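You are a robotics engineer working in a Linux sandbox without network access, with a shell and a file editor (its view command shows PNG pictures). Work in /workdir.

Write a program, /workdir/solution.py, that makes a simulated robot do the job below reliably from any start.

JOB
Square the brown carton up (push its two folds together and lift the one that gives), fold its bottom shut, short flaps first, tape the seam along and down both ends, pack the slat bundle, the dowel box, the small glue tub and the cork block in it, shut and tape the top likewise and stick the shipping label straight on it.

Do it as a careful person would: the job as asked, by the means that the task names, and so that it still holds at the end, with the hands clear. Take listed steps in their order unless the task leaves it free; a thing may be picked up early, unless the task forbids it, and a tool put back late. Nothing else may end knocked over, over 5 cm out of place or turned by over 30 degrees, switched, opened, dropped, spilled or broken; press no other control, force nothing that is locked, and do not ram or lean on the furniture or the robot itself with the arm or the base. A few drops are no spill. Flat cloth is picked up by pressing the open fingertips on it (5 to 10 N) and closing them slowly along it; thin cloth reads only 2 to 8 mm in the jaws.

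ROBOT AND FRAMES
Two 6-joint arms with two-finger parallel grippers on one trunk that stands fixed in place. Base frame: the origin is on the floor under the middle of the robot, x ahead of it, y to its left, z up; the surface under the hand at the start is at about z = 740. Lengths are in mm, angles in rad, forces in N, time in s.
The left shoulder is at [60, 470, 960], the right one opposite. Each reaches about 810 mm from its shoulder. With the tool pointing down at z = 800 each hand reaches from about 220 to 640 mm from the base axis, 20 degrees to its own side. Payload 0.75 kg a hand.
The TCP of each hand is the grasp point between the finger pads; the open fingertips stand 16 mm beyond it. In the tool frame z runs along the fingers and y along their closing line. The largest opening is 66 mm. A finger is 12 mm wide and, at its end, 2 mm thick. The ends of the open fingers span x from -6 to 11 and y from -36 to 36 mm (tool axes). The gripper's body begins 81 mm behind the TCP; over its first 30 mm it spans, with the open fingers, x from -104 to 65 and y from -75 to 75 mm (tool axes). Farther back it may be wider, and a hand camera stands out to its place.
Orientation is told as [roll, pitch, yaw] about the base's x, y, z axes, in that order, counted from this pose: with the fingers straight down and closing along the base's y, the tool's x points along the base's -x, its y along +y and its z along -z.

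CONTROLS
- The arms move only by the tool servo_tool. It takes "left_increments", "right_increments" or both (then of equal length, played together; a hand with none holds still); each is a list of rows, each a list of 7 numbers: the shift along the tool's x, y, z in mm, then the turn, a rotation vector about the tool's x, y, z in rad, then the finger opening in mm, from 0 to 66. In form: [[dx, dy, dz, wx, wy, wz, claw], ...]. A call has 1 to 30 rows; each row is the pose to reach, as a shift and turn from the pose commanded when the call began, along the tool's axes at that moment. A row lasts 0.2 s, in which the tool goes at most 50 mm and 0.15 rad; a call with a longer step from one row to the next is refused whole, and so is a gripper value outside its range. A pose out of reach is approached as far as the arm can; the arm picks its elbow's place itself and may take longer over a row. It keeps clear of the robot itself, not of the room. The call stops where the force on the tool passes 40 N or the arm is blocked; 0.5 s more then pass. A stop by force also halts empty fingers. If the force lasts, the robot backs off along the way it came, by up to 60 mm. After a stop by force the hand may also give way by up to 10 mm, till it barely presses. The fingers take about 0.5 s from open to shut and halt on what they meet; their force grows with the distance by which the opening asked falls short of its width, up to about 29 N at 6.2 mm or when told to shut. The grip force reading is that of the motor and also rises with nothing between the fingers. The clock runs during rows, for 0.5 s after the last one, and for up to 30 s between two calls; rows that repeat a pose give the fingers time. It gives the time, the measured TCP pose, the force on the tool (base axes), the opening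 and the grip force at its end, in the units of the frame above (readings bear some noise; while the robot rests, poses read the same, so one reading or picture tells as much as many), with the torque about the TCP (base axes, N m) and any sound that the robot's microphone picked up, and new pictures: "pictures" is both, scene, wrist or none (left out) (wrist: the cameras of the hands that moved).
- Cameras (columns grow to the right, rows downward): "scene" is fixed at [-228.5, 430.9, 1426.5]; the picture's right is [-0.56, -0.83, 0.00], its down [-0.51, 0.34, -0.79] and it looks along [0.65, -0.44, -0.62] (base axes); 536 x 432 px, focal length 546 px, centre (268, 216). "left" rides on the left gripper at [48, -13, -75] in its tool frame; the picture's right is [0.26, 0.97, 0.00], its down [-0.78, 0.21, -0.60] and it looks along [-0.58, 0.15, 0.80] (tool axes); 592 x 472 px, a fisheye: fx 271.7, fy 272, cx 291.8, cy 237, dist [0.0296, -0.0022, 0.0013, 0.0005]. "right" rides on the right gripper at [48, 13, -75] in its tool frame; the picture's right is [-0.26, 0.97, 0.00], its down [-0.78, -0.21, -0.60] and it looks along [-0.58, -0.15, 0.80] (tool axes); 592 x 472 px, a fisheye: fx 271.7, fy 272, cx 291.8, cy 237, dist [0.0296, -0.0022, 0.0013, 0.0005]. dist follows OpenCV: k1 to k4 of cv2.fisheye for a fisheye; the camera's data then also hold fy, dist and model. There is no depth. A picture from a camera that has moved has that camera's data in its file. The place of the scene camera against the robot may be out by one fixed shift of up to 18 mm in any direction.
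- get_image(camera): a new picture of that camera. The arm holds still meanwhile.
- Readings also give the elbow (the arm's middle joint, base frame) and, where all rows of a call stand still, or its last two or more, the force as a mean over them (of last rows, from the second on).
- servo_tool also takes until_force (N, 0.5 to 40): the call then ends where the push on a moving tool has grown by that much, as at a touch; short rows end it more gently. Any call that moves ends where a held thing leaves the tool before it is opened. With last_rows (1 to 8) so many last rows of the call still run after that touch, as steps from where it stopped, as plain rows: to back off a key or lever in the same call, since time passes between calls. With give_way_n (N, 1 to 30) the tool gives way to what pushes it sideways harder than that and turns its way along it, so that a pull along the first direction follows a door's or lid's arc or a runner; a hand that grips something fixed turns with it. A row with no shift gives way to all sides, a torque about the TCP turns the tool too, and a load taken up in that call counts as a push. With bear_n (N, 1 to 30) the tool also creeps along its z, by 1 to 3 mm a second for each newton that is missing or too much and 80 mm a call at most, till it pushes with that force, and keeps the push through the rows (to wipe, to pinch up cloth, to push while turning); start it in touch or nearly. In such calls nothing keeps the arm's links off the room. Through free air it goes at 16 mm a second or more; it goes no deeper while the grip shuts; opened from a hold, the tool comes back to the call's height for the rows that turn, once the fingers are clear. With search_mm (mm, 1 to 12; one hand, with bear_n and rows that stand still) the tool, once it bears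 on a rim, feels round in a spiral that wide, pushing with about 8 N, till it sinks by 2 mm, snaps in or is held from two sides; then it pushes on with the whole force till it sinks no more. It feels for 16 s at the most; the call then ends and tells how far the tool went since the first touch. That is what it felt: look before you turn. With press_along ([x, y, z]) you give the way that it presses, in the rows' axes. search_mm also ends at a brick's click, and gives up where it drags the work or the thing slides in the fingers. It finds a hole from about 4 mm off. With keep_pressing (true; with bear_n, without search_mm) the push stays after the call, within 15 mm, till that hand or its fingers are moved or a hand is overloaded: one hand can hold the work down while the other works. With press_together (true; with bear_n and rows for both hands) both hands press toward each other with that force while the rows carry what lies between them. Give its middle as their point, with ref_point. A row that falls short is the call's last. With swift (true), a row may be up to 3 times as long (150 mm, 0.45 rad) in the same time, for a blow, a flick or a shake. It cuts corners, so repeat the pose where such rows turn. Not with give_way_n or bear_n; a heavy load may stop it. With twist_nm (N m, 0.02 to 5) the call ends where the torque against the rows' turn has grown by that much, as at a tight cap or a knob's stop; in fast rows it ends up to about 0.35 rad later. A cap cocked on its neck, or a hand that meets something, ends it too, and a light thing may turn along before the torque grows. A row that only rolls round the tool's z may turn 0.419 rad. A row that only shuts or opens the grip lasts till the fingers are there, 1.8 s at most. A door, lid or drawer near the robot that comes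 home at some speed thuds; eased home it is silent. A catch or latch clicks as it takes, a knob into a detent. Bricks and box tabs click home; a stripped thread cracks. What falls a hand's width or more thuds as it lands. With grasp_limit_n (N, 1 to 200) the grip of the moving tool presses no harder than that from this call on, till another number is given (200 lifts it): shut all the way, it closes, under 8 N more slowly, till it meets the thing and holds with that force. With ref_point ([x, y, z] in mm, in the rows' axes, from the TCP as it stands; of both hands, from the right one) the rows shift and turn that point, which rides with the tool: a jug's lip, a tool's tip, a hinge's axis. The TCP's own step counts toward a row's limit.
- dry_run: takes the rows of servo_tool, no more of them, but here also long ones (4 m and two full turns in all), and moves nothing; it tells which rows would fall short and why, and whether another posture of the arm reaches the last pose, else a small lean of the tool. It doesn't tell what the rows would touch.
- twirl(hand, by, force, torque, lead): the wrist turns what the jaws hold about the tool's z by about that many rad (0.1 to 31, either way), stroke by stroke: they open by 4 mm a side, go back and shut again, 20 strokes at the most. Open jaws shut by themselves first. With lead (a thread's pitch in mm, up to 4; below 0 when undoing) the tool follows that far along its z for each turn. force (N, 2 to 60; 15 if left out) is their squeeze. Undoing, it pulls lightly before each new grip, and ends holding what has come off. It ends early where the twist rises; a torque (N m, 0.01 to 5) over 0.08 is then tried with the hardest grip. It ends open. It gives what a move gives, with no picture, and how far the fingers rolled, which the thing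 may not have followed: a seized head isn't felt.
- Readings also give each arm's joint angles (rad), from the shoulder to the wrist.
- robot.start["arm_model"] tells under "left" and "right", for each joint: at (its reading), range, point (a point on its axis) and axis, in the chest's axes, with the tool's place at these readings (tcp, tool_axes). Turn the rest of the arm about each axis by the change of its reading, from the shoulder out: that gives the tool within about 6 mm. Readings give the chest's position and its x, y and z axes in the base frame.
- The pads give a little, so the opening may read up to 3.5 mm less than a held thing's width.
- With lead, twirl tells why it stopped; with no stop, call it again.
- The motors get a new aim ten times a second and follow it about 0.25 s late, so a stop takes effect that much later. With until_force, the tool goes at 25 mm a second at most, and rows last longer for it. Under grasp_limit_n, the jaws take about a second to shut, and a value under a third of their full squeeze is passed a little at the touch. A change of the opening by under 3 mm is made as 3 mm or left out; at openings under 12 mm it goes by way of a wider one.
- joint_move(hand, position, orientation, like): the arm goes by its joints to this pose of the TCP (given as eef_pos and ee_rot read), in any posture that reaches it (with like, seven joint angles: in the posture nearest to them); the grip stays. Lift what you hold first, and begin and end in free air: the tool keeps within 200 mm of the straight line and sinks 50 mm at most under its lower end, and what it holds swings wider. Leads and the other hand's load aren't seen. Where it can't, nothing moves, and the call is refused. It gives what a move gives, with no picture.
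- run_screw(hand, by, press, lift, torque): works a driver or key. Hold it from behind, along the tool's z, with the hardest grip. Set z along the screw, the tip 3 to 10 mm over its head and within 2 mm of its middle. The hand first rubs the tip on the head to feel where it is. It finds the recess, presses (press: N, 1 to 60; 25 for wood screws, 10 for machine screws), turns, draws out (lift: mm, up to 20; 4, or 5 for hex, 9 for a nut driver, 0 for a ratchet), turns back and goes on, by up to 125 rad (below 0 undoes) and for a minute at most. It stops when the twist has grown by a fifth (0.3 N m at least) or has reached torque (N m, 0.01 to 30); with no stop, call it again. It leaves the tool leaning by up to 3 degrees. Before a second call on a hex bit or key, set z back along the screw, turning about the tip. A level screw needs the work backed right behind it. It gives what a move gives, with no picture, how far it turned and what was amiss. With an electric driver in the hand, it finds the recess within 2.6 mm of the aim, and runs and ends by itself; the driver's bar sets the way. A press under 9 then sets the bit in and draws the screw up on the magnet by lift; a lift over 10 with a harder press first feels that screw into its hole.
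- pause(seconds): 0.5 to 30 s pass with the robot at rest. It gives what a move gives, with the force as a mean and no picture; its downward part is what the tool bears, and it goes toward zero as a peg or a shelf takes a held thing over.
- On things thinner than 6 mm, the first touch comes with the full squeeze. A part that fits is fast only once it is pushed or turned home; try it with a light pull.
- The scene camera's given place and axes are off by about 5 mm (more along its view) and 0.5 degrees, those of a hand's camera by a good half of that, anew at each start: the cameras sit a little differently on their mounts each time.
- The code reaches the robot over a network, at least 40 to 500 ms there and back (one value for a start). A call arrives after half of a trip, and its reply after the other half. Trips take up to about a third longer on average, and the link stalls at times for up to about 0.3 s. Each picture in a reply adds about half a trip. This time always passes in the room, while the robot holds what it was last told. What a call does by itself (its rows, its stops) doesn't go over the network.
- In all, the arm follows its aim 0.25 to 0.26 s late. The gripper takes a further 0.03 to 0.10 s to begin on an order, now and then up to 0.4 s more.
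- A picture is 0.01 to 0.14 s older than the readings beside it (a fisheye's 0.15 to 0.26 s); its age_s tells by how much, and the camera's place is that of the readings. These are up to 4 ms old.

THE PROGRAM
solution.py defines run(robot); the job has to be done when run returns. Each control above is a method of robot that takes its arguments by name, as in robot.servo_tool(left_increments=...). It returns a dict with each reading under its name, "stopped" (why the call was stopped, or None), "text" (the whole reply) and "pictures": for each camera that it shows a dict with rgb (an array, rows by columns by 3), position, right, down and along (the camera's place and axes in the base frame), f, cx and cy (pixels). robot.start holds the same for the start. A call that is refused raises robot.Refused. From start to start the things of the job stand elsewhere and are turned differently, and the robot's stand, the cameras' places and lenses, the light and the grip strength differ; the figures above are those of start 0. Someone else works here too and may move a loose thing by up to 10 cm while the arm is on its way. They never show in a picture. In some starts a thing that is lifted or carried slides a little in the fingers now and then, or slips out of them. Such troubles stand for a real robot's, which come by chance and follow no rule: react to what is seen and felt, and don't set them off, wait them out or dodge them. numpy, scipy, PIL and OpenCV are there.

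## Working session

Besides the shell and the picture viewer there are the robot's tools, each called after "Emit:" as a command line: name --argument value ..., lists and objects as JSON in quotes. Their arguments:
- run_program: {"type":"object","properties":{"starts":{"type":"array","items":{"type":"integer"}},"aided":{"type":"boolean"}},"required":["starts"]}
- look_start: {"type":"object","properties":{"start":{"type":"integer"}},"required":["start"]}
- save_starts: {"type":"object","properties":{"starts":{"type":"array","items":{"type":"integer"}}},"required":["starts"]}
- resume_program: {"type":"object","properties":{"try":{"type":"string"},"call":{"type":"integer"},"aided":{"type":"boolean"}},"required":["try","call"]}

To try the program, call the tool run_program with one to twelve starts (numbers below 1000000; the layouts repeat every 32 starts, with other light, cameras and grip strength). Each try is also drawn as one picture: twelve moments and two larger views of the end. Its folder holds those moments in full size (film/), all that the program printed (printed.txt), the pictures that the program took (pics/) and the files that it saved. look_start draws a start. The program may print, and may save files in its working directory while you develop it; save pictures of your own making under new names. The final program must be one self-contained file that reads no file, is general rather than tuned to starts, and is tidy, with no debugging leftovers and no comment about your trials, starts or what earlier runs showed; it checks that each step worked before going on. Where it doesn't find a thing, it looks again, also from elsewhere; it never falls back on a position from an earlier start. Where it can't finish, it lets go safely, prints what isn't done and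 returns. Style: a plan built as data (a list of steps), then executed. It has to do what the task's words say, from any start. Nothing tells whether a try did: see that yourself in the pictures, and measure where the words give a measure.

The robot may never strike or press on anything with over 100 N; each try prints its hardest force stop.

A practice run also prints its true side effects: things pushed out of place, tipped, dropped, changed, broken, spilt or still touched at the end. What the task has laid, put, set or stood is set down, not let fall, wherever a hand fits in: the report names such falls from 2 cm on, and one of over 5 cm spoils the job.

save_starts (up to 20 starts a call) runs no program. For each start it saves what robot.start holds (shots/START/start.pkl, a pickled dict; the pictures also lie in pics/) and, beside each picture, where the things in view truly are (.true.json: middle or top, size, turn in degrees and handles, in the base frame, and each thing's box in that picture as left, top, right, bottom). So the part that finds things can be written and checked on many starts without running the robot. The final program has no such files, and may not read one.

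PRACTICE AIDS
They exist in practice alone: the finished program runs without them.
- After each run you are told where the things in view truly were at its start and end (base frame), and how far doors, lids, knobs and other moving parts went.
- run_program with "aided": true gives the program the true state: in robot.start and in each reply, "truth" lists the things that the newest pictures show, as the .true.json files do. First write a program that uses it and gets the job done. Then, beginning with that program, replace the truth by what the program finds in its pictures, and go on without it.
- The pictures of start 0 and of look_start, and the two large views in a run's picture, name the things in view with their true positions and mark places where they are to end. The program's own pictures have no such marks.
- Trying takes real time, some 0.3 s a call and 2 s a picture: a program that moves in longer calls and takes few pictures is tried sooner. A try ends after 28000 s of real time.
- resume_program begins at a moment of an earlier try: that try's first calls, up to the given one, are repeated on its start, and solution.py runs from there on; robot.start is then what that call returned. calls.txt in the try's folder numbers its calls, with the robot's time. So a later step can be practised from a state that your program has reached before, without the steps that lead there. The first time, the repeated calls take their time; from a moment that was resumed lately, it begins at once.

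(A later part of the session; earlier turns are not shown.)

```bash
cd /workdir && cat src/f_moves.py src/j_main.py
```

```text
# ---------------------------------------------------------------- hand poses

PACK_LEAN = 25
FOLD_STYLES = list(itertools.product((0, 12, -12, 24, -24), (0, 180)))


def attitude(tilt=0.0, lean=0.0, roll=0.0):
    """A hand from above, tilted toward +y, and leaning toward its camera so that the pads' edges lead."""
    return rot(X, -tilt) @ rot(Z, roll) @ DOWN @ rot(Y, -lean)


def finger_at(p, R, side, opening, edge=0.0):
    """The tool pose that puts the tip of the finger on that side at p."""
    return pose(p, R) @ shift(-edge, -np.sign(R[:, 1] @ side) * opening / 2, -TIP)


def on_flap(carton, i, angle, radius, along, R, opening, off=0.0):
    """The waypoint at which the outer fingertip holds a flap at this angle against its crease."""
    hinge, face = carton.hinge(i), rot(X, angle)
    edge = np.interp(face[:, 1] @ R[:, 0], (-0.1, 0.1), (9, -6))
    T = hinge @ finger_at(face @ (along, BOARD / 2 + off, radius), R, Y, opening, edge)
    force = 0.0 if off else (450, 300)[i % 2] / radius * np.clip((angle - carton.flaps[i]) / 25, 0, 1)
    return T, opening, -force * hinge[:3, :3] @ face[:, 1]


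def raised(waypoint, height):
    return (shift(0, 0, height) @ waypoint[0], *waypoint[1:])


def backed(waypoint, distance):
    return waypoint[0] @ shift(0, 0, -distance), waypoint[1], 0 * Z


def watch_paths(arm, target, distance, side):
    """Tool poses from which the hand's camera sees the target from about this side, clear of the fingers."""
    paths = []
    for aside, slope, roll in itertools.product((0, 30, -30, 60, -60), (55, 42, 70), (0, 180, 90, -90)):
        out = rot(Z, heading(side) + aside) @ rot(Y, -slope) @ X
        R = axes(-out, x=-Z) @ rot(Z, roll) @ rot(Y, 12)
        paths.append([(pose(target + distance * out, R) @ shift(-arm.mount[:3, 3]), 66.0)])
    return paths


def lying(ground, corner):
    """The carton on its front wall, whose middle is at the ground pose, with its bottom toward the robot."""
    middle = (0, -WIDTH / 2 * cosd(corner), BOARD + WIDTH / 2 * sind(corner))
    return Carton(ground @ pose(middle, axes(-X, y=Z)), corner)


def ground_of(carton):
    return planar(*carton.walls()[2][0][:2, 3], heading(carton.T[:3, 0]) + 90, TABLE)


def swivelled(ground, share=1.0):
    """The ground pose, turned about the left fold this share of the way to where the carton can be pushed open.

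    The right arm is too soft to push on a fold that lies far ahead, and the flaps have to rise clear of the platform.
    """
    askew, corner = heading(ground[:, 0]), apply(ground, (-HEIGHT / 2 - FLAP, -LENGTH / 2 - WIDTH, 0))
    angle = -askew if askew > 10 else min(6 - askew, 13) * (corner[0] < 195)
    return ground @ turn(Z, share * angle, LENGTH / 2 * Y)


def arc_force(angle):
    """The forces inward and downward that raise the right fold and keep the fingertip in its groove."""
    down, moment = np.interp(angle, (12, 32, 58, 95), (2, 6, 9, 10)), np.interp(angle, (12, 32, 95), (200, 400, 550))
    return ((down * cosd(angle) + moment / WIDTH) / sind(angle), down) if angle < 100 else (0, 5)


def on_low_fold(ground, angle, style, off=0.0, up=0.0):
    """The waypoint at which closed fingers bar the way of the left fold: on the table until the wall is steep."""
    inward, down = arc_force(angle)
    height, weight = (1, 6) if angle < 50 else (8, 0)
    tip = (0, LENGTH / 2 + 2 + height / 4 + off, height + up)
    T = ground @ tip_at(tip, attitude(np.interp(angle, (55, 88), (32, 45)), *style))
    return T, 0.0, (off == 0) * (-(inward + 0.3 * down) * ground[:3, 1] - weight * Z)


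def on_high_fold(ground, angle, style, off=0.0, up=0.0):
    """The waypoint at which the pad of the outer finger bears on the lying carton's right fold."""
    inward, down = arc_force(angle)
    fold = (0, -LENGTH / 2 - 2 - WIDTH * cosd(angle) - off, 4 + WIDTH * sind(angle) + up)
    T = ground @ finger_at(fold, attitude(-np.interp(angle, (0, 100), (15, 40)), *style), -Y, 66)
    return T, 66.0, (off == 0) * (inward * ground[:3, 1] - down * Z)


def swivel_paths(grounds):
    """For the left and the right hand, ways to take the flat carton through these ground poses."""
    stops = [(grounds[0], 45), *((ground, 0) for ground in grounds), (grounds[-1], 45)]
    return [[[on_fold(ground, 2, style, 8, up) for ground, up in stops] for style in FOLD_STYLES]
            for on_fold in (on_low_fold, on_high_fold)]


def squaring_paths(stages):
    """For the left and the right hand, ways to take the lying carton through these ground poses and corner angles."""
    lows, highs = [], []
    barred, end = [stage for stage in stages[1:] if stage[1] < 100], stages[-1][0]
    for style in FOLD_STYLES:
        lows.append([on_low_fold(*stages[0], style, 8, up) for up in (45, 0)]
                    + [on_low_fold(*stage, style) for stage in barred]
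                    + [on_low_fold(*barred[-1], style, *away) for away in ((45, 18), (100, 55), (170, 90))])
        highs.append([on_high_fold(*stages[0], style, 8, up) for up in (45, 0)]
                     + [on_high_fold(*stage, style) for stage in (*stages[1:], (end, 120), (end, 104))]
                     + [on_high_fold(end, angle, style, 0.1, up) for angle, up in ((104, 0), (95, 2), (88, 20), (84, 70))])
    return lows, highs


def short_flap_paths(carton, i, angles):
    paths = []
    for spin, roll in itertools.product((0, 20, -20), (0, 180)):
        def at(angle, off=0.0):
            tilt, normal = np.interp(angle, (0, 45), (22, 28)), rot(X, angle)[:, 1]
            R = rot(normal, np.interp(angle, (0, 60), (spin, 0))) @ attitude(tilt, 7, roll)
            return on_flap(carton, i, angle, 58, 0, R, 28.0, off)

        paths.append([raised(at(angles[0], 9), 25), at(angles[0], 8), *map(at, angles)])
    return paths


def lever_paths(carton, i):
    """Astride a long flap, one fingertip folds the near short flap down; then the hand tips the long flap over it.

    The last six waypoints lead away again. Where the short flap follows the fingertip up, the hand stays tilted
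    meanwhile, since an upright finger would jam between the two flaps.
    """
    paths, side, rest, overhang = [], 1 - i, carton.flaps[3], FLAP * sind(np.clip(carton.flaps[i] - 3, 0, 15))
    tilts = (42, 32, 15, 0, 0, 0) if i == 0 else (46, 46, 46, 46, 30, 0)
    for leans in ((30, 44), (38, 44)) if i == 0 else ((30, 30), (22, 22), (36, 38)):
        def at(angle, inward, tilt, opening, off=0.0):
            radial, normal = vec(sind(angle), 0, cosd(angle)), vec(-cosd(angle), 0, sind(angle))
            tip = vec(-LENGTH / 2 - 2, -inward, -BOARD) + 36 * radial + (2 + off) * normal
            force = 0.0 if off else 8 * np.clip((angle - rest) / 25, 0, 1)
            R = attitude(-tilt, np.interp(tilt, (0, 44), leans), 90 * i)
            return carton.hinge(i) @ finger_at(tip * (side, 1, 1), R, -Y, opening, 9), opening, -force * Z

        paths.append([raised(at(rest, 22 + overhang, 0, 44.0, 6), height) for height in (80, 40)]
                     + [at(rest, 12, 0, 26.0, 8), *(at(angle, 12, 0, 26.0) for angle in np.linspace(rest, 94, 4)),
                        at(94, 11, 10, 16.0), at(94, 9, 25, 12.0), at(94, 8, 44 + i, 12.0)]
                     + [at(*stage, 1) for stage in zip((92, 84, 72), (8, 11, 18), tilts, (26.0, 40.0, 50.0))]
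                     + [raised(at(rest, 30, tilt, 50.0, 8), height) for tilt, height in zip(tilts[3:], (0, 30, 80))])
    return paths


def front_flap_paths(carton, angles):
    """Ways to fold the front flap right opposite the other hand, so that the carton does not turn."""
    return [[raised(on_flap(carton, 2, angles[0], 54, 66, R, 0.0, 14), height) for height in (20, 0)]
            + [on_flap(carton, 2, angle, 54 - aside, 66 - aside, R, 0.0)
               for angle, aside in zip(angles, np.interp(angles, (50, 90), (0, 18)))]
            for R in (attitude(10, 48, -60), attitude(25, 45, -60), attitude(10, 55, -80), attitude(10, 42, -45))]


def back_flap_paths(carton, angles):
    """Ways to fold the back flap that end with a fingertip on either side of the seam."""
    paths = []
    for first, last in itertools.product((0, 20, -20, 35, -35), (0, -20)):
        def at(angle, off=0.0):
            spin, tilt = np.interp(angle, (20, 80), (first, last)), np.interp(angle, (0, 45, 90), (22, 30, 22))
            return on_flap(carton, 0, angle, 60, -70, rot(rot(X, angle)[:, 1], spin) @ attitude(tilt), 30.0, off=off)

        hold = carton.T @ tip_at((-74, 0, HEIGHT / 2 + 5), attitude(0, 30))
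        paths.append([raised(at(angles[0], 12), 30), at(angles[0], 10), *map(at, angles),
                      (hold, 32.0, -9 * Z), (hold, 32.0, -18 * Z)])
    return paths


def pin_paths(carton):
    """Ways for closed fingers to pin the shut carton to the table, beside the tape's track."""
    return [[(carton.T @ finger_at((-15, 60, HEIGHT / 2 + height), rot(Z, side) @ attitude(0, 44), Y, 0, 9),
              0.0, -force * Z) for height, force in ((30, 0), (2, 0), (2, 16))] for side in (-90, -70, -110, -50)]


def gun_paths(T):
    holds = [T @ turn(Z, yaw, GUN_HOLD[:3, 3]) @ GUN_HOLD for yaw in (0, 4, -4, 8, -8, 12, -12)]
    return [[(shift(0, 0, height) @ hold, 44.0) for height in (110, 30, 0)] for hold in holds]


def roller_at(carton, grip, x, z, tilt, push_x=0.0, push_z=0.0):
    """The waypoint that puts the roller at this place in the seam's plane and undoes most of the gun's droop."""
    R = axes(-Y, x=vec(sind(tilt), 0, -cosd(tilt))) @ blend(GUN_HOLD, inv(grip), 0.85)[:3, :3]
    return carton.T @ pose((x, 0, z), R) @ shift(-apply(grip, ROLLER)), 0.0, carton.T[:3, :3] @ (push_x, 0, push_z)


def pinch_paths(cartons, bend):
    """Ways to carry the carton through these poses by one of its long flaps, which at first is bent outward."""
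    paths = []
    for spin, i, side in itertools.product((0, 20, -20, 35, -35, 45, -45), (0, 2), (1, -1)):
        hold = pose((0.6 * spin, 0, FLAP - 20), rot(Y, spin) @ axes(-Z, y=side * Y))
        flaps = [carton.hinge(i) @ turn(X, carton.flaps[i]) for carton in cartons]
        poses = [T @ hold for T in (flaps[0] @ turn(X, -bend, hold[:3, 3]), *flaps[1:])]
        paths.append([(poses[0] @ shift(0, 0, -58), 32.0), *((T, 0.0) for T in poses),
                      (poses[-1] @ shift(0, 0, -70), 32.0)])
    return paths


def squeeze_path(cartons, side, opening, slant, roll=None):
    """Fingertips on a long wall while the carton turns over. They grip only when square to it: then they roll along."""
    path = []
    for n, carton in enumerate(cartons):
        stage, out = min(n, len(cartons) - 1 - n), side * carton.T[:3, 1]
        way = slant[0] * Z + slant[1] * np.cross(out, Z)
        if roll is None:
            R = axes(-out - way, x=Z)
        else:
            R = axes(-out - way * (stage < 2), x=carton.T[:3, 2]) @ rot(Z, roll)
        tip = apply(carton.T, -30 * Z) + out * (WIDTH / 2 + BOARD + 1) + (16 * out + 25 * Z) * (stage == 0)
        path.append((tip_at(tip - R[:, 0] * 9 * (roll is None), R), opening, -13.0 * (stage > 0) * out))
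    return path


def shove_paths(cartons):
    """Ways for both fingertips to push the shut carton through these poses by its front wall."""
    return [[(carton.T @ tip_at((0, -WIDTH / 2 - off, up), rot(Y, spin) @ attitude(-tilt, 0, roll)), 66.0)
             for carton, off, up in zip(cartons, (30, 30, 11, 11), (80, 0, 0, 0))]
            for spin, tilt, roll in itertools.product((0, 25, -25), (20, 32), (90, -90))]


def top_hold(name, lean, offset=0.0):
    """The tool pose, in an item's axes, that holds it by its sides."""
    return tip_at((offset, 0, SIZES[name][2] / 2 - 15), attitude(0, lean))


def grasp_paths(name, T, lean, askew, offset=0.0):
    """Ways down to an item; the hand may come so many degrees askew, since the item then turns into the grip."""
    paths = []
    skews = itertools.product((0, 8, -8, 16, -16, 23, -23), (0, 10, -10))
    skews = sorted((skew for skew in skews if norm(skew) <= askew), key=norm)
    for (tilt, yaw), side in itertools.product(skews, range(0, 360, 30 if name == "tub" else 180)):
        hold = T @ turn(Z, side) @ pose((offset, 0, 0), rot(Z, yaw) @ rot(X, tilt)) @ top_hold(name, lean)
        paths.append([(shift(0, 0, height) @ hold, 66.0) for height in (75, 28, 0)])
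    return paths


def tipping_paths(T, size):
    """Ways for closed fingers to tip an item that stands on its side toward the pose's y axis."""
    stops = [(0, y - size[2] / 2, size[1] / 2 + z) for y, z in ((-25, 45), (-25, -7), (40, -7), (25, 45))]
    return [[(T @ tip_at(stop, rot(Z, side) @ attitude(0, lean)), 0.0) for stop in stops]
            for lean in (10, 30, 45) for side in range(0, 360, 45)]


def stow_path(carton, name, column, row, below, offset):
    """The way into the carton: a long item enters end first, and the hand's rail tilts clear of the short flap."""
    path = []
    for height in (175 - below, 130, 100, 80, 55, 25, 0):
        pitch = np.interp(height, (50, 100), (0, 30)) * (name == "slat")
        inward = 0.25 * pitch or np.interp(height + below, (70, 150), (0, row))
        rest = BOARD * 1.5 - HEIGHT / 2 + below + SIZES[name][2] / 2
        spot = carton.T @ shift(column, inward - row, rest + 5 + height) @ turn(Y, -column / 5.5) @ turn(Z, -90)
        path.append((spot @ top_hold(name, PACK_LEAN - pitch, offset), 0.0))
    return path


def label_holds():
    """Tool poses, in the label's axes, that pinch the end that overhangs the feeder's bar."""
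    return [tip_at((-26 * sind(side), -42 - 11.5 * sind(side) ** 2, 0), rot(Z, -side) @ rot(X, -slope) @ axes(Y, y=up * Z))
            @ shift(-2.5, 0, 0)
            for slope in (15, 25, 33) for side in (0, 30, -30, 55, -55, 80, -80, -95) for up in (1, -1)]


def label_paths(T, holds):
    """Ways in to the label's end from the side and then straight up with it."""
    return [[(shift(-40 * unit((T @ hold)[:3, 2] * (1, 1, 0))) @ T @ hold, 26.0), (T @ hold, 26.0),
             (shift(0, 0, 90) @ T @ hold, 0.0)] for hold in holds]


def press_paths(T, spots):
    """Ways to press both fingertips on each of these spots of the label."""
    return [[(T @ tip_at((x, y, height), R) @ shift(-6, 0, 0), 22.0, -force * Z)
             for x, y in spots for height, force in ((14, 0), (1, 0), (1, 14), (1, 14), (1, 0), (14, 0))]
            for R in (attitude(0, lean, roll) for lean in (8, 30, 45) for roll in (0, 180, -45, 135, -90, 90, 45, -135))]


# ---------------------------------------------------------------- plan

SHUTTING = [put_back, slide_to_work, fold_short_flaps, tuck_front_flap, fold_front_flap, fold_back_flap, tape_seam,
            put_back, check_tape]
PLAN = [
    ("find the things", [survey]),
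    ("square the carton up", [put_back, make_room, swivel, square_up, keep_room, stand_up]),
    ("shut and tape the bottom", SHUTTING),
    ("turn the carton over", [keep_room, park, turn_over, park]),
    ("pack the slat bundle", [partial(pack, name="slat")]),
    ("pack the dowel box", [partial(pack, name="dowel")]),
    ("pack the glue tub", [partial(pack, name="tub")]),
    ("pack the cork block", [partial(pack, name="cork")]),
    ("shut and tape the top", SHUTTING),
    ("stick the label on", [park, take_label, tack_label]),
    ("press the label on", [press_label]),
    ("tidy up", [park, return_gun, park]),
]
TRIES = 4


def let_go_of_all(job):
    """Takes the hands off the work; what they still hold stays in them."""
    robot = job.robot
    for arm in robot.arms:
        if arm in job.held and arm.width < GRIP_WIDTHS.get(job.held[arm][0], 0) - 10:
            name = job.let_go(arm, 66.0)
            job.things[name] = upright(job.things[name], TABLE + LOOKS[name][0])
    robot.move({arm: [0 * Z] for arm in robot.arms})
    for arm in robot.arms:
        if arm not in job.held:
            if arm.load[0] or arm.opening:
                arm.load = (0.0, 0 * Z)
                robot.go(arm, max(arm.opening, 32.0), hold=2)
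            withdraw(robot, arm, 50)
        withdraw(robot, arm, 80, Z)


def start_afresh(job):
    """After a mishap, takes the hands away and finds out how the carton and the other things are now."""
    let_go_of_all(job)
    if job.carton:
        park(job)
        for arm in job.robot.arms:
            watch(job, arm, job.carton.T[:3, 3], 380)
        sprung = [job.carton.folded(*angles) for angles in ((0,), (60,), (87, 14, 16), (85, 12, 52), (88, 52, 52))]
        job.observe(*job.mishaps or [job.carton, *sprung], corner=8, outline=0.5)
        views = job.glance(*job.robot.arms)
        for name in set(job.things) - {"leaflet"}:
            job.spot(name, views)


def succeeds(job, title, steps):
    try:
        for step in steps:
            step(job)
    except Failure as failure:
        print(f"Trying to {title}: {failure}.")
        return False
    return True


def run(robot):
    job = Job(robot)
    for n, (title, steps) in enumerate(PLAN):
        if not any(succeeds(job, title, [start_afresh] * (attempt > 0) + steps) for attempt in range(TRIES)):
            succeeds(job, "let go", [let_go_of_all, put_back])
            print("Not done:", "; ".join(title for title, _ in PLAN[n:]))
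            return
```

```bash
cd /workdir && sed -n 1,400p src/i_steps.py
```

```text
# ---------------------------------------------------------------- steps

WORK_PLACE = planar(392, -65, -33)
PACK_PLACE = planar(388, 28, -26)
SURVEY = [(0.77, -0.03, 1.59, -0.14, 0.86, 0.88), (1.37, -0.2, 2.03, -1.02, 1.28, -1.73),
          (-0.17, 0.7, 0.85, 0.93, 1.87, -1.22), (-0.09, 0.35, 1.66, 1.17, 1.0, -1.04),
          (-0.44, -0.2, 2.4, 1.33, 1.08, -1.23), (-0.15, 0.55, 1.68, 1.53, 1.42, 1.19),
          (0.7, 0.15, 1.98, 1.29, -0.57, 2.6), (0.45, 0.1, 2.22, -1.01, -0.53, 2.23),
          (0.6, 0.45, 1.1, 0, 1.4, 0.6), (0.85, 0.3, 1.3, 0, 1.6, 0.85), (0, 0.45, 1.1, 0, 1.45, 0),
          (0, 0.1, 1.55, 0, 1.55, 0)]

# For each item: its place along the carton and toward its front, the height of what lies below, the grip's offset.
SLOTS = dict(slat=(-42, 0, 0, 36), dowel=(42, 26, 0, 10), tub=(-42, 36, 30, 0), cork=(42, 26, 34, 10))


def survey(job):
    """Looks around from many postures, which shows both how the arms truly stand and where the things are."""
    robot, views = job.robot, []
    for arm in robot.arms:
        robot.jump(arm, HOME)
    for aside in (0, 0.15, -0.15):
        for posture in (*SURVEY, HOME):
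            robot.swing({arm: [arm.limited(posture + aside * vec(0, 0, 0, 0, 0, 4), 0.25)] for arm in robot.arms}, hold=3)
            views += [job.look(arm) for arm in robot.arms]
        views.append(job.look())
        if calibrate(robot, views) > 150 and job.find_all(views):
            return
        views.clear()
    raise Failure("not all things are to be seen")


def reach(job, options, cartons=(), without=None, enough=20.0, least=-2.0):
    """Chooses a path for each arm and takes the hands to their first waypoints; gives the numbers of the paths."""
    robot = job.robot
    idle = [arm for arm in robot.arms if arm not in options]
    scenes = [job.scene(carton, without) for carton in cartons or [job.carton]]
    margin, picks = choose(options, scenes, *idle, enough=enough)
    print("  pick", round(margin, 1), *[f"{a.name[0]}{v[0]}" for a, v in (picks or {}).items()])  #dev
    if margin < float(os.environ.get('EX', -2)): explain(options, scenes, *idle)  #dev
    require(margin > least, "the hands cannot get there")
    for arm, (number, postures) in picks.items():
        opening = options[arm][number][0][1]
        if opening < arm.opening:
            robot.go(arm, opening)
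        travel(robot, arm, postures[0], job.scene())
        if opening > arm.opening:
            robot.go(arm, opening)
    robot.settle(*picks, within=3)
    return {arm: number for arm, (number, _) in picks.items()}


def enter(job, arm, paths, **how):
    """Takes one hand to the start of the best of these paths, and gives that path."""
    return paths[reach(job, {arm: paths}, **how)[arm]]


def approach(job, ways, **how):
    """Takes the hands to the carton, looks at it again and gives their paths for where it is now.

    For a carton, ways gives the paths that are open to each arm and the states that it goes through.
    """
    for _ in range(4):
        planned = job.carton
        numbers = reach(job, *ways(planned), **how)
        if near(job.observe().T, planned.T):
            options = ways(job.carton)[0]
            return {arm: options[arm][number] for arm, number in numbers.items()}
    raise Failure("the carton does not stay in its place")


def margin_of(job, options, cartons=(None,), without=None, enough=20.0):
    return choose(options, [job.scene(carton, without) for carton in cartons], enough=enough)[0]


def near(A, B, distance=14, angle=5):
    return max(gap(A, B) / vec(distance, angle)) < 1


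def park(job, *arms):
    for arm in arms or job.robot.arms:
        if abs(arm.q - HOME).max() > 0.1:
            travel(job.robot, arm, HOME, job.scene())


def part(paths, first, last=None):
    return {arm: path[first:last] for arm, path in paths.items()}


def withdraw(robot, arm, distance=60, way=None):
    """Ends a push and draws the hand back, or the given way, as far as the arm easily can."""
    way = -arm.aim[:3, 2] if way is None else way
    poses = (shift(d * way) @ arm.aim for d in np.linspace(distance, 8, 8))
    with contextlib.suppress(Refusal):
        robot.go(arm, 0 * Z, next((T for T in poses if continued(arm, arm.q, T) is not None), arm.aim), step=15, hold=1)


def watch(job, arm, target, distance=330, side=None):
    """Points the hand's camera at the target from this side, or else from the shoulder's, if the arm can."""
    paths = watch_paths(arm, target, distance, arm.shoulder - target if side is None else side)
    if arm not in job.held and choose({arm: paths}, [job.scene()], job.robot.other(arm))[0] > 10:
        enter(job, arm, paths)
        job.robot.go(arm, arm.aim)


def tip_back(job, arm, name):
    """Pushes an item that has fallen on its side over, toward where there is more room."""
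    T, solids = job.things[name], Solids([job.carton.hull(), *job.boxes(name)])
    sides = [upright(T, T[2, 3]) @ turn(Z, angle) for angle in (0, 180)]
    side = max(sides, key=lambda T: solids.distance(balls_of(name, T @ shift(45 * Y))))
    job.robot.go(arm, *enter(job, arm, tipping_paths(side, SIZES[name]), without=name, enough=10), step=8, hold=2)
    job.things[name] = upright(side @ shift(45 * Y), TABLE + LOOKS[name][0])


def locate(job, arm, name):
    """Where a thing lies now, flat on the table; if it is not seen at once, the hand goes to look for it."""
    for n, aside in enumerate([0 * X, 0 * X, *(rot(Z, angle) @ (120 * X) for angle in (0, 120, 240))]):
        if n:
            watch(job, arm, job.things[name][:3, 3] + aside)
        if job.spot(name, job.glance(arm), anywhere=n > 1):
            if job.things[name][2, 2] > 0.5:
                return job.things[name]
            tip_back(job, arm, name)
    raise Failure(f"the {name} is not seen lying on the table")


def off_edge(job, way):
    """The shift along this way that keeps the work clear of the table's edge."""
    return shift(np.clip(job.edge - 285, 0, 36) * way)


def at_work(job, height=HEIGHT / 2 + FLAP):
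    return off_edge(job, X - 0.6 * Y) @ shift(0, 0, TABLE + height) @ WORK_PLACE


def at_packing(job):
    T = off_edge(job, (X + Y) / 2) @ shift(0, 0, TABLE + HEIGHT / 2 + 2) @ PACK_PLACE
    return Carton(T, 90, [0] * 4 + [90] * 4)


def work_room(job):
    """Balls that fill the room on the table in which the carton is going to stand."""
    balls = box_balls(vec(LENGTH + 14, WIDTH + 14, 40))
    return np.concatenate([placed(upright(T, TABLE + 20), balls) for T in (at_work(job), at_packing(job).T)])


def free_spot(job, name, taken, middle, yaws, rating):
    """A pose for the thing on the table, away from all else and from the taken balls, that is rated well."""
    T, balls = job.things[name], balls_of(name, np.eye(4))
    solids, spots = Solids([job.carton.hull(), *job.boxes(name)]), []
    for x, y, _ in ground_grid(middle, (160, 240), 25).reshape(-1, 3):
        if x > max(335, job.edge + 40) and cv2.pointPolygonTest(job.ground, (x, y), True) > 25:
            for spot in (planar(x, y, yaw, T[2, 3]) for yaw in yaws):
                room = min(solids.distance(placed(spot, balls)), Solids(boxes_of(name, spot)).distance(taken), 45)
                spots.append((room - norm(vec(x, y) - middle) / 12, room, spot))
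    rated = ((min(room - 15, rating(spot)), spot) for _, room, spot in sorted(spots, key=lambda s: -s[0])[:50])
    margin, spot = max(rated, key=lambda r: r[0], default=(-np.inf, None))
    print('  spot', name, round(margin, 1), spot is not None and (spot[:2, 3].round(), round(heading(spot[:, 0]))))  #dev
    require(margin > -10, f"there is no free spot for the {name}")
    return spot


def move_item(job, name, taken):
    """Puts an item where it is out of the way and can be taken the way it is packed."""
    arm = job.robot.left
    T = locate(job, arm, name)

    def margin(T, lean, askew):
        return margin_of(job, {arm: grasp_paths(name, T, lean, askew)}, without=name, enough=8) - askew / 4

    lean, askew = max(itertools.product((35, 43, 50, 24, 12), (0, 13, 19, 26)), key=lambda style: margin(T, *style))
    print('  style', lean, askew)  #dev
    spot = free_spot(job, name, taken, (470, 380), range(0, 180, 45),
                     lambda T: min(margin(T, lean, 0), packing_margin(job, name, T, 0)))
    pick(job, arm, name, lambda T: grasp_paths(name, T, lean, askew), top_hold(name, lean))
    set_down(job, arm, grasp_paths(name, shift(0, 0, 2) @ spot, lean, 0))
    locate(job, arm, name)


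def packing_margin(job, name, T, askew):
    paths = grasp_paths(name, T, PACK_LEAN, askew, SLOTS[name][3])
    return margin_of(job, {job.robot.left: paths}, [at_packing(job)], name, enough=8)


def in_the_way(job, name, balls, margin):
    return name in job.things and Solids(boxes_of(name, job.things[name])).distance(balls) < margin


def keep_room(job):
    """Looks whether an item has come to lie where the carton is going to stand, and moves it away."""
    views = job.glance(*job.robot.arms)
    for name in SIZES:
        if job.spot(name, views) and in_the_way(job, name, work_room(job), 2):
            move_item(job, name, work_room(job))


def make_room(job):
    """Moves what lies where the carton is going to stand, or where the hands must get at its folds."""
    right = job.robot.right
    if job.carton.corner > 7:
        return
    grounds = [swivelled(ground_of(job.carton), share) for share in (0, 0.5, 1)]
    hands = [hand_balls(*on_fold(T, 2, (0, 0), 10)[:2]) for T in grounds for on_fold in (on_low_fold, on_high_fold)]
    sweeps = [placed(T @ shift(0, -67, 10), box_balls(vec(241, 370, 24))) for T in grounds if not near(T, grounds[0])]
    taken = np.concatenate([work_room(job) + (0, 0, 0, 12), *hands, *sweeps])
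    leaning = hand_balls(*on_low_fold(grounds[-1], 90, (0, 0), up=-10)[:2])

    def gun_margin(T):
        return min(margin_of(job, {right: gun_paths(T)}, [carton], "gun", 10) for carton in (job.carton, Carton(at_work(job), 90)))

    for name in SIZES:
        if in_the_way(job, name, taken, 8):
            move_item(job, name, np.r_[taken, leaning])
    if in_the_way(job, "gun", taken, 8) or gun_margin(job.things["gun"]) < 5:
        before_label = placed(job.things["feeder"], np.array([(0, -130, 0, 40)]))
        spot = free_spot(job, "gun", np.r_[taken, before_label], (540, -350), range(-45, 46, 15), gun_margin)
        take_gun(job)
        set_down(job, right, gun_paths(spot))
        locate(job, right, "gun")
    park(job)


def squeeze(job, force):
    inward = ground_of(job.carton)[:3, 1]
    job.robot.move(dict(zip(job.robot.arms, ([-force * inward - 7 * Z], [force * inward]))), hold=4)


def clamp(job, paths, height):
    """Pushes the folds together, with the right fingertip at this height over the table; tells whether they are held."""
    robot, inward = job.robot, ground_of(job.carton)[:3, 1]
    (left, low), (right, high) = ((arm, paths[arm][1][0]) for arm in robot.arms)
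    robot.move({left: [shift(0, 0, 14) @ low], right: [shift(0, 0, 5) @ high]}, step=12, hold=2)
    robot.settle(left, right)
    robot.move({left: [(low, -7 * Z)], right: [(shift(0, 0, -10) @ high, -4 * Z)]}, step=4, hold=4)
    print('  touch', round(left.now[2, 3] - low[2, 3], 1), round(right.now[2, 3] - high[2, 3] + 9.2, 1))  #dev
    require(left.now[2, 3] < low[2, 3] + 5 and right.now[2, 3] < high[2, 3] - 2, "a hand does not get down to the table")
    level = right.now[2, 3] + height
    start = shift(0, 0, level - high[2, 3]) @ high
    robot.go(right, (start, 0 * Z), shift(16 * inward) @ start, step=5, hold=2)
    for _ in range(3):
        if abs(level - right.now[2, 3]) > 0.4:
            robot.go(right, shift((level - right.now[2, 3]) * Z + inward) @ right.aim, hold=1)
    squeeze(job, 9)
    print('  contact', round(right.now[2, 3] - level, 1), round((right.now - high - left.now + low)[:3, 3] @ inward, 1))  #dev
    return abs(right.now[2, 3] - level - 0.5) < 2.2 and (right.now - high - left.now + low)[:3, 3] @ inward < 27


def swivel(job):
    """Moves the flat carton between both hands if it cannot be pushed open where it lies."""
    robot = job.robot

    def ways(carton):
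        grounds = [swivelled(ground_of(carton), share) for share in (0, 0, 0.33, 0.67, 1, 1)]
        return dict(zip(robot.arms, swivel_paths(grounds[1:-1]))), [lying(ground, 2) for ground in grounds]

    for _ in range(3):
        if job.carton.corner > 7 or near(swivelled(ground_of(job.carton)), ground_of(job.carton)):
            return
        paths = approach(job, ways)
        ground = ground_of(job.carton) @ shift(8 * Y)
        turns = [swivelled(ground, share) @ inv(ground) for share in np.linspace(0, clamp(job, paths, 6), 5)]
        robot.move({arm: [(T @ arm.aim, T[:3, :3] @ arm.push) for T in turns] for arm in robot.arms}, step=8, hold=3)
        robot.move({arm: [0 * Z, *(turns[-1] @ T for T, _, _ in paths[arm][1::-1])] for arm in robot.arms}, step=10)
        job.observe(lying(turns[-1] @ ground, 2), lying(ground, 2))


def break_open(job, paths):
    """Pushes the folds together and lifts the right one, which gives only if it is pushed between its two boards."""
    robot, right, ground = job.robot, job.robot.right, ground_of(job.carton) @ shift(8 * Y)
    if clamp(job, paths, 8):
        robot.go(right, shift(0, 0, 24) @ right.aim, step=4, hold=1)
        for force in (18, 23):
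            squeeze(job, force - 3)
            squeeze(job, force)
            if job.observe(lying(ground, 12), lying(ground @ turn(X, -4, LENGTH / 2 * Y), 2), corner=3).corner > 7:
                return True
        squeeze(job, 9)
        robot.go(right, shift(0, 0, -22) @ right.aim, step=4)
    robot.move({arm: [0 * Z, paths[arm][1], paths[arm][0]] for arm in robot.arms}, step=10)
    return False


def square_up(job):
    """Opens the lying carton well past square, since its creases spring back. Meanwhile it slides to the right."""
    robot = job.robot
    left, right = robot.arms
    if job.carton.corner > 75:
        return
    flat = job.carton.corner < 7
    angles = [a for a in (20, 32, 45, 55, 63, 73, 83, 92, 105, 117, 129, 140) if a > job.carton.corner + 5]

    def ways(carton, slide):
        ground = ground_of(carton)
        stages = [(ground, 2 if flat else carton.corner)]
        stages += [(ground @ shift(0, 8 - np.interp(a, (max(angles[0], 63), 92), (0, slide)), 0), a) for a in angles]
        cartons = [lying(*stage) for stage in (stages[0], *stages)]
        cartons += [lying(stages[-1][0], angle) for angle in (120, 104, 104, 95, 88, 84)]
        return dict(zip(robot.arms, squaring_paths(stages))), cartons

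    slide = max((130, 170, 90, 210, 50, 0),
                key=lambda slide: margin_of(job, *ways(job.carton, slide)) - abs(slide - 130 * flat) / 20)
    print('  slide', slide)  #dev
    for _ in range(5):
        paths = approach(job, lambda carton: ways(carton, slide))
        end = ground_of(ways(job.carton, slide)[1][-1])
        if not flat:
            robot.move(part(paths, 0, 2), step=10, hold=2)
            robot.settle(left, right)
        if not flat or break_open(job, paths):
            break
        job.observe(lying(ground_of(job.carton), 2))
    else:
        raise Failure("the fold does not give")
    job.mishaps = [*(lying(end, corner) for corner in (84, 2, 20, 40, 62)), lying(ground_of(job.carton), 2)]
    last = len(paths[left]) - 3
    robot.move(part(paths, 2, last), step=7, hold=2)
    robot.move({left: [0 * Z], right: [-16 * Z + 2 * end[:3, 1]]}, hold=2)
    rel(job, '95', left, right)  #dev
    robot.go(left, *paths[left][last:], step=15)
    robot.go(right, *paths[right][last:-6], step=8, hold=6)
    robot.go(right, *paths[right][-6:], step=7, hold=2)
    require(job.observe(*job.mishaps, corner=7).corner > 75, "the carton springs back")


def stand_up(job):
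    """Stands the lying carton on its top flaps at the work place."""
    if job.carton.T[2, 2] < 0.5:
        stages = ((0.15, 70), (0.4, 100), (0.7, 90), (1, 45), (1, 2))
        carry(job, [shift(0, 0, height) @ blend(job.carton.T, at_work(job), t) for t, height in stages], bend=14)


def carry(job, poses, bend=0):
    """Pinches a long flap with the hand that is better placed and takes the carton through these poses."""
    robot = job.robot

    def ways(carton, arm):
        cartons = [carton.changed(T=T) for T in (carton.T, carton.T, *poses, poses[-1])]
        return {arm: pinch_paths(cartons[1:-1], bend)}, cartons

    arm = max(robot.arms, key=lambda arm: margin_of(job, *ways(job.carton, arm)))
    park(job, robot.other(arm))
    path = approach(job, lambda carton: ways(carton, arm))[arm]
    job.mishaps = [job.carton, job.carton.changed(T=poses[-1])]
    robot.go(arm, path[0], path[1][0], step=15, hold=2)
    robot.go(arm, 0.0, hold=4)
    arm.load = (0.05, 0 * Z)
    robot.go(arm, *path[2:-2], step=14, hold=2)
    grip = inv(job.observe(job.carton.changed(T=poses[-2]), spread=ALOFT).T) @ arm.aim
    robot.go(arm, poses[-2] @ grip, step=10)
    robot.go(arm, poses[-1] @ grip, step=8, hold=2)
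    arm.load = (0.0, 0 * Z)
    robot.go(arm, path[-1][1], hold=3)
    withdraw(robot, arm, 70)
    job.observe(job.carton.changed(T=poses[-1]))
    job.mishaps = []


def slide_to_work(job):
    goal = at_work(job, job.carton.T[2, 3] - TABLE)
    if not near(job.carton.T, goal) and not job.carton.trapped:
        carry(job, [blend(job.carton.T, goal, t) for t in (0.5, 1)])
        require(near(job.carton.T, goal, 25, 8), "the carton is not at the work place")


def fold_short_flaps(job):
    """Creases both short flaps; the right hand stays on the far one."""
    robot, angles = job.robot, np.linspace(0, 93, 9)
    left, right = robot.arms
    if job.carton.trapped:
        return
    job.bare[:] = True

    def ways(carton):
        carton = carton.changed(corner=90)
        return ({left: short_flap_paths(carton, 3, angles), right: short_flap_paths(carton, 1, angles)},
                [carton.folded(angle) for angle in (0, 0, *angles)])

    paths = approach(job, ways)
    robot.move(paths, step=7)
    robot.call("pause", seconds=15)
    robot.go(left, *paths[left][-2:-5:-1], (paths[left][-5][0], 0 * Z), backed(paths[left][-5], 40), step=10, hold=1)
    carton = job.carton.changed(corner=np.clip(job.carton.corner, 87, 93))
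    flaps = job.observe(carton.folded(94, *carton.flaps[[0, 2]], 55), flaps=(3, 25, 3, 25)).flaps
    require(flaps[1] > 75 and flaps[3] > 30, "the short flaps are not folded")


def lever(job, i):
    """Tips a long flap over the short ones with the left hand; gives a function that takes the hand away again."""
    robot, left = job.robot, job.robot.left

    def ways(carton):
        angles = [0] * 7 + [35] * 4 + [20] * 2 + [8] * 4
        return {left: lever_paths(carton, i)}, [carton.folded(90, *(angle, -5)[::1 - i]) for angle in angles]

    path, hinge = approach(job, ways)[left], job.carton.hinge(i)
    robot.go(left, *path[:-6], step=6, hold=2)

    def leave():
        moved = job.carton.hinge(i) @ inv(hinge)
```

```bash
cd /workdir && sed -n 401,770p src/i_steps.py
```

```text
        robot.go(left, *((moved @ T, *rest) for T, *rest in path[-6:]), step=7)

    return leave


def tuck_front_flap(job):
    """Bends the front flap a little over the far short flap, if the carton's skew lets that rise into its way."""
    if job.carton.corner > 89 and job.carton.flaps[2] < 12 and not job.carton.trapped:
        leave = lever(job, 2)
        job.robot.call("pause", seconds=15)
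        job.observe(job.carton.folded(96, job.carton.flaps[0], 38))
        leave()
        job.observe(job.carton.folded(96, job.carton.flaps[0], 13, 68), flaps=(3, 3, 8, 10))


def fold_front_flap(job):
    """Folds the front flap and holds it down; meanwhile the tipped back flap keeps the short flaps from rising."""
    robot = job.robot
    left, right = robot.arms
    if job.carton.shut:
        return
    leave = None if job.carton.trapped else lever(job, 0)
    if leave:
        withdraw(robot, right, 40)
        outcomes = (job.carton.folded(far, back, job.carton.flaps[2], 92) for far, back in ((88, 33), (55, 5)))
        require(job.observe(*outcomes, flaps=(4, 3, 3, 0)).flaps[0] > 18, "the back flap does not tip over")
    angles = np.linspace(job.carton.flaps[2], 90, 10)

    def ways(carton):
        return {right: front_flap_paths(carton, angles)}, [carton.folded(90, 35, a) for a in (*angles[[0, 0]], *angles)]

    path = approach(job, ways)[right]
    robot.move({right: path, left: [left.push - bool(leave) * push * (1, 1, 0) for _, _, push in path]}, step=7)
    robot.go(right, -22 * Z)
    outcomes = (job.carton.folded(90, job.carton.flaps[0], angle) for angle in (90, angles[0]))
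    require(job.observe(*outcomes, flaps=(3, 0, 3, 0)).flaps[2] > 75, "the front flap does not go down")
    if leave:
        leave()
        job.carton = job.carton.folded(90, 13, 90)


def fold_back_flap(job):
    """Folds the back flap; then the left hand holds both long flaps down."""
    robot, angles = job.robot, np.linspace(max(job.carton.flaps[0] - 13, 0), 90, 10)
    left, right = robot.arms
    if job.carton.shut:
        look_at_tape(job)
        return

    def ways(carton):
        return ({left: back_flap_paths(carton.folded(90, angles[0]), angles)},
                [carton.folded(90, a, 90) for a in (*angles[[0, 0]], *angles, 90, 90)])

    paths = approach(job, ways)
    paths[right] = [right.push - push * (1, 1, 0) for _, _, push in paths[left]]
    robot.move(paths, step=7, hold=2)
    withdraw(robot, right)
    outcomes = (job.carton.folded(90, *angles) for angles in ((90, 90), (90, 50), (50, 90), (50, 50), (13, 50)))
    require(job.observe(*outcomes, flaps=(3, 0, 3, 0)).shut, "the long flaps do not stay down")


def descend(job, arm, name, path):
    """Goes down a path to a thing; tells whether that has stayed in its place and nothing was in the way."""
    T = job.things[name]
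    for waypoint in path[1:]:
        job.robot.go(arm, waypoint, step=12, hold=2)
        if arm.now[2, 3] > arm.aim[2, 3] + 12:
            return False
        job.robot.settle(arm)
        if waypoint is not path[-1] and job.spot(name, job.glance(arm)) and gap(job.things[name], T)[0] > 12:
            return False
    return True


def pick(job, arm, name, ways, hold):
    """Takes a thing up; ways gives the paths down to it, and hold is the tool's pose in the thing's axes."""
    robot = job.robot
    for _ in range(7):
        if arm in job.held:
            return
        T = locate(job, arm, name)
        path = enter(job, arm, ways(T), without=name, enough=10)
        if not job.spot(name, job.glance(arm)) or not near(job.things[name], T):
            continue
        path = [(job.things[name] @ inv(T) @ tool, opening) for tool, opening in path]
        if descend(job, arm, name, path):
            job.homes.setdefault(name, job.things[name])
            robot.go(arm, 0.0, hold=6, grasp_limit_n=SQUEEZES[name])
            print('  grip', name, arm.width, arm.squeeze, (arm.now - arm.aim)[:3, 3].round(1))  #dev
            job.take(arm, name, inv(hold), path)
            with contextlib.suppress(Slip):
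                if abs(arm.width - GRIP_WIDTHS[name]) < 7:
                    robot.go(arm, path[1][0], path[0][0], step=10, hold=1)
                    continue
            job.let_go(arm, path[0][1])
        robot.go(arm, path[0])
    raise Failure(f"the {name} does not stay in the hand")


def set_down(job, arm, paths, opening=None):
    """Lowers what the hand holds along one of these paths, lets go of it and returns the way it came."""
    robot = job.robot
    path = enter(job, arm, [[(T, 0.0) for T, _ in path] for path in paths], enough=10, least=-8)
    slid = path[-1][0][:3, :3] @ (job.first_grips[arm] @ inv(job.see_grip(arm)))[:3, 3]
    poses = [shift(slid) @ T for T, _ in path]
    try:
        robot.go(arm, *poses[:-1], step=15, hold=2)
        robot.settle(arm)
        robot.go(arm, poses[-1], step=6, hold=2)
    except Slip:
        poses = [T for T in poses if T[2, 3] > arm.now[2, 3]] + [arm.now]
    print('  down', I(slid), '|', I((arm.now - arm.aim)[:3, 3]))  #dev
    job.let_go(arm, opening or paths[0][0][1])
    robot.go(arm, *poses[-2::-1], step=15, hold=1, grasp_limit_n=200)


def put_back(job):
    """Sets what the hands hold down where they took it."""
    for arm, (name, _) in list(job.held.items()):
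        set_down(job, arm, [job.ways_back[arm]])
        if name in job.things:
            locate(job, arm, name)


def take_gun(job):
    pick(job, job.robot.right, "gun", gun_paths, GUN_HOLD)


def pin(job):
    """The left hand pins the shut carton to the table, out of the gun's way."""
    left = job.robot.left
    job.robot.go(left, *approach(job, lambda carton: ({left: pin_paths(carton)}, ()))[left], step=8, hold=1)


def guide_roller(job, *places):
    """Takes the gun's roller through these places; gives what is heard meanwhile."""
    robot, right = job.robot, job.robot.right
    robot.heard = ""
    robot.go(right, *(roller_at(job.carton, job.held[right][1], *place) for place in places), step=5, hold=3)
    if not right.push.any():
        robot.settle(right, within=3)
    'DRY' in globals() or print('  s', I(places[-1]), '|', I((right.now - right.aim)[:3, 3] @ job.carton.T[:3, :3]), right.width, robot.heard.replace('heard: ', ' '))  #dev
    return robot.heard


def lay_tape(job, start, end, push, places):
    """Presses tape on from one place of the roller to another, harder each time until it is heard to unroll."""
    start, end, push = vec(*start), vec(*end), vec(*push)
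    off, heard = np.r_[-12 * unit(push), 0], ""
    for force in (push, 1.25 * push, 1.5 * push):
        guide_roller(job, start + off)
        job.observe()
        job.see_grip(job.robot.right)
        guide_roller(job, start + off)
        heard += guide_roller(job, start, (*start, *force), (*end, *force))
        guide_roller(job, end, end + off)
        if heard.count("rip") >= job.bare[places].sum():
            break
    if heard.count("rip") - heard.count("snap") >= job.bare[places].sum():
        job.bare[places] = False
    return "rip" in heard


def tape_seam(job):
    """Tapes up the far wall, along the seam and down the near wall, and tips the gun onto its blade."""
    robot, bare = job.robot, job.bare.copy()
    left, right = robot.arms
    if not bare.any():
        return
    take_gun(job)
    if not left.push.any():
        pin(job)
    outline = [(145, -8, -9), (130, 72, 0), (35, 59, 10)]
    enter(job, right, [[roller_at(job.carton, job.held[right][1], *place) for place in outline]])
    lay_tape(job, (126, -8, -9), (126, 40, -9), (-10, 0), np.s_[:2])
    guide_roller(job, (134, 72, 0))
    unrolled = lay_tape(job, (94, 59, 8), (28, 59, 10), (0, -14), np.s_[2:5])
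    require(unrolled or not bare[2:5].all(), "the tape does not take on the flaps")
    withdraw(robot, left)
    pin(job)
    lay_tape(job, (28, 59, 10), (-106, 59, 12), (0, -14), np.s_[5:9])
    guide_roller(job, (-134, 68, 45))
    lay_tape(job, (-126, 42, 67), (-126, 0, 67), (8, 0), np.s_[9:])
    guide_roller(job, (-126, 2, 67), (-126, 2, 67, 8))
    cut = any("snap" in guide_roller(job, (-126, 2, tilt, force)) for tilt, force in ((46, 8), (40, 10), (34, 13)))
    away = (-150, 0, 40), (-145, 85, 36), (60, 120, 10)
    robot.go(right, *(roller_at(job.carton, job.held[right][1], *place) for place in away), step=12)
    withdraw(robot, left)
    require(cut or not bare.all(), "the tape is not cut")


def look_at_tape(job):
    """Looks at the seam from both ends and notes where it is still bare; on the shaded walls hearing counts too."""
    job.bare[2:9] = True
    for aside in (0, 0.6, -0.6):
        for arm, x in zip(job.robot.arms, (-1, 1)):
            watch(job, arm, apply(job.carton.T, (x * LENGTH / 2, 0, 30)), 260, job.carton.T[:3, :3] @ (x, aside, 0))
        carton = job.observe()
        contrast = tape_contrast(job.views, carton)
        print('  tape', I(contrast))  #dev
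        job.bare &= contrast < TAPE_TRACK[:, 2]
        if not job.bare.any():
            break


def check_tape(job):
    look_at_tape(job)
    require(not job.bare.any(), "the tape does not cover the whole seam")


def turn_over(job):
    """Squeezes the carton between both hands, rolls it over and sets it on its bottom at the packing place."""
    robot = job.robot
    left, right = robot.arms
    if job.carton.flaps[4] > 45:
        return
    air, goal = planar(420, 0, -24, TABLE + 220), shift(0, 0, 1) @ at_packing(job).T @ turn(Y, 180)

    def ways(carton, sense):
        rolls = [air @ turn(Y, sense * angle, -30 * Z) for angle in range(0, 181, 30)]
        poses = [carton.T, carton.T, blend(shift(0, 0, 40) @ carton.T, air, 0.2), *rolls, shift(0, 0, 50) @ goal, goal, goal]
        cartons = [carton.changed(T=T) for T in poses]
        return {left: [squeeze_path(cartons, 1, 0.0, (0.7, aside)) for aside in (0, 0.3, -0.3)],
                right: [squeeze_path(cartons, -1, 32.0, slant, -sense * roll)
                        for slant in ((0.08, 0.04), (0.12, 0), (0.09, 0.1)) for roll in (90, 105, 120, 75, -90)]}, cartons

    sense = max((1, -1), key=lambda sense: margin_of(job, *ways(job.carton, sense)))
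    paths = approach(job, lambda carton: ways(carton, sense), enough=12)
    job.mishaps = [job.carton.changed(T=goal).turned_over().turned_round(), job.carton]
    robot.move({arm: [path[0], path[1][0], *np.linspace(0 * Z, path[1][2], 8)] for arm, path in paths.items()}, step=6, hold=2)
    robot.move(part(paths, 2, -1), step=10, hold=2)
    robot.move({arm: [*np.linspace(arm.push, 0 * Z, 8), path[-1]] for arm, path in paths.items()}, step=8, hold=1)
    for arm in robot.arms:
        withdraw(robot, arm, way=unit(0.7 * Z - arm.aim[:3, 2]))
    require(job.observe(*job.mishaps).flaps[4] > 45, "the carton has not turned over")
    job.mishaps = []


def seen_inside(job, name):
    """Whether the item is seen in the carton, below its rim, at once or from another side."""
    (height, parts), carton = LOOKS[name], job.carton
    for arm in (None, *job.robot.arms):
        if arm:
            watch(job, arm, carton.T[:3, 3] + 60 * Z, 260)
        views, guesses = job.glance(*job.robot.arms), [job.things[name]]
        for below in (5, 37):
            guesses += search(views, (height + below, parts), carton.T, np.arange(-82.5, 91, 7.5), carton.boxes())
        fits = [fit_thing(views, name, T, STOWED, carton.boxes()) for T in guesses]
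        print('  in', name, *[f'{share:.2f}' + '*' * (not carton.holds(T, 36)) for _, share, T in fits])  #dev
        if any(share > 0.42 and carton.holds(T, 36) for _, share, T in fits):
            return True
    return False


def pack(job, name):
    left, offset = job.robot.left, SLOTS[name][3]
    park(job, job.robot.right)
    if left in job.held or not job.carton.holds(job.things[name], 120):
        if left not in job.held and packing_margin(job, name, locate(job, left, name), 13) < 2:
            move_item(job, name, work_room(job))
        pick(job, left, name, lambda T: grasp_paths(name, T, PACK_LEAN, 13, offset), top_hold(name, PACK_LEAN, offset))
        path = approach(job, lambda carton: ({left: [stow_path(carton, name, *SLOTS[name])]}, ()), least=-8)[left]
        set_down(job, left, [path], min(left.width + 14, 66.0))
        peek(job, name)  #dev
    outside = not seen_inside(job, name) and job.spot(name, job.glance(*job.robot.arms), anywhere=True)
    require(not outside, f"the {name} is not in the carton")
    del job.things[name]


def label_places(carton):
    return [carton.T @ planar(0, -34, yaw, HEIGHT / 2 + 2) for yaw in (90, -90)]


def take_label(job):
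    robot, right = job.robot, job.robot.right
    holds = [hold for hold in label_holds()
             if any(margin_of(job, {right: label_paths(T, [hold])}) > 6 for T in label_places(job.carton))]
    for _ in range(6):
        if right in job.held:
            park(job, right)
            dark, seen = colour_misses(job.glance(right), boxes_of("label", job.things["feeder"]), ["white"], ())
            print('  feeder', dark, seen)  #dev
            if dark[0] >= 0.5 * seen[0]:
                return
            job.let_go(right, 26.0)
        T = locate(job, right, "feeder")
        number = reach(job, {right: label_paths(T, holds)}, without="feeder", enough=10)[right]
        job.spot("feeder", job.glance(right))
        if near(job.things["feeder"], T):
            path = label_paths(job.things["feeder"], holds)[number]
            for waypoint in path[:2]:
                robot.go(right, waypoint, step=10, hold=2)
                robot.settle(right)
            robot.go(right, 0.0, hold=5)
            job.take(right, "label", inv(holds[number]), path[:0:-1])
            robot.go(right, path[2], step=6, hold=2)
    raise Failure("the label does not come off the feeder")


def see_label(job, T):
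    """The pose of the label, if it is seen lying level near T."""
    views = job.glance(*job.robot.arms, balls=arm_balls)
    guesses = [T, *search(views, (T[2, 3] - TABLE, LOOKS["label"][1]), T, np.arange(-84, 91, 6), job.boxes())]
    _, share, seen = best(fit_thing(views, "label", guess, STOWED) for guess in guesses if gap(guess, T)[0] < 110)
    print('  label', round(share, 2), I((inv(T) @ seen)[:3, 3]), I(np.degrees(rotvec(inv(T) @ seen))))  #dev
    return upright(seen, T[2, 3]) if share > 0.42 else None


def tack_label(job):
    """Lines the label up just above its place and lays it on; the left hand tacks it down before the right lets go."""
    robot = job.robot
    left, right = robot.arms

    def ways(carton):
        return {right: [[(T, 0.0) for T, _ in path[::-1]] for place in label_places(carton)
                        for path in label_paths(shift(0, 0, 6) @ place, [inv(job.held[right][1])])]}, ()

    watch(job, left, job.carton.T[:3, 3], 380)
    for last in (False, False, True):
        _, (down, _), (out, _) = approach(job, ways)[right]
        robot.go(right, shift(0, 0, 25) @ down, step=10, hold=2)
        robot.settle(right)
        meant = right.aim @ job.held[right][1]
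        seen = see_label(job, meant)
        if last or seen is None or near(seen, meant, 6, 2):
            break
        job.hold(right, "label", inv(right.aim) @ seen)
    robot.go(right, down, step=5, hold=2)
    right.cargo = right.cargo[:0]
    tack = enter(job, left, press_paths(shift(0, 0, -31) @ meant, [(0, 25)]))
    robot.go(left, *tack[:4], step=6, hold=2)
    job.let_go(right, (shift(0, 0, 6) @ down, 12.0))
    robot.go(right, shift(0, 0, 7) @ out, step=6)
    withdraw(robot, right, 40)
    robot.go(left, *tack[4:], step=6)


def press_label(job):
    robot, spots = job.robot, list(itertools.product((-18, 18), range(-44, 45, 22)))
    left, right = robot.arms
    watch(job, right, job.carton.T[:3, 3], 430)
    robot.move(approach(job, lambda carton: ({left: press_paths(label_places(carton)[1], spots)}, ())), step=8)
    withdraw(robot, left)
    peek(job, 'label')  #dev
    place = label_places(job.observe())[1]
    seen = see_label(job, place)
    require(seen is not None and near(seen, place, 25, 8), "the label is not straight on the carton")


def return_gun(job):
    """Puts the gun where it lay at first, having pushed the carton away from there."""
    robot, right, home = job.robot, job.robot.right, job.homes["gun"]
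    put_back(job)
    if near(locate(job, right, "gun"), home, 25, 20):
        return
    goal = at_work(job, job.carton.T[2, 3] - TABLE) @ shift(0, 140, 0)

    def ways(carton):
        cartons = [carton.changed(T=blend(carton.T, goal, t)) for t in (0, 0, 0, 1)]
        return {right: shove_paths(cartons)}, cartons

    needed = np.r_[balls_of("gun", home), hand_balls(home @ GUN_HOLD, 44)]
    if Solids([job.carton.hull()]).distance(needed) < 25 and not near(job.carton.T, goal, 50, 90):
        robot.move(approach(job, ways), step=10)
        withdraw(robot, right)
        job.observe(job.carton.changed(T=goal))
    take_gun(job)
    set_down(job, right, gun_paths(home))
    require(near(locate(job, right, "gun"), home, 25, 20), "the gun is not in its place")
```

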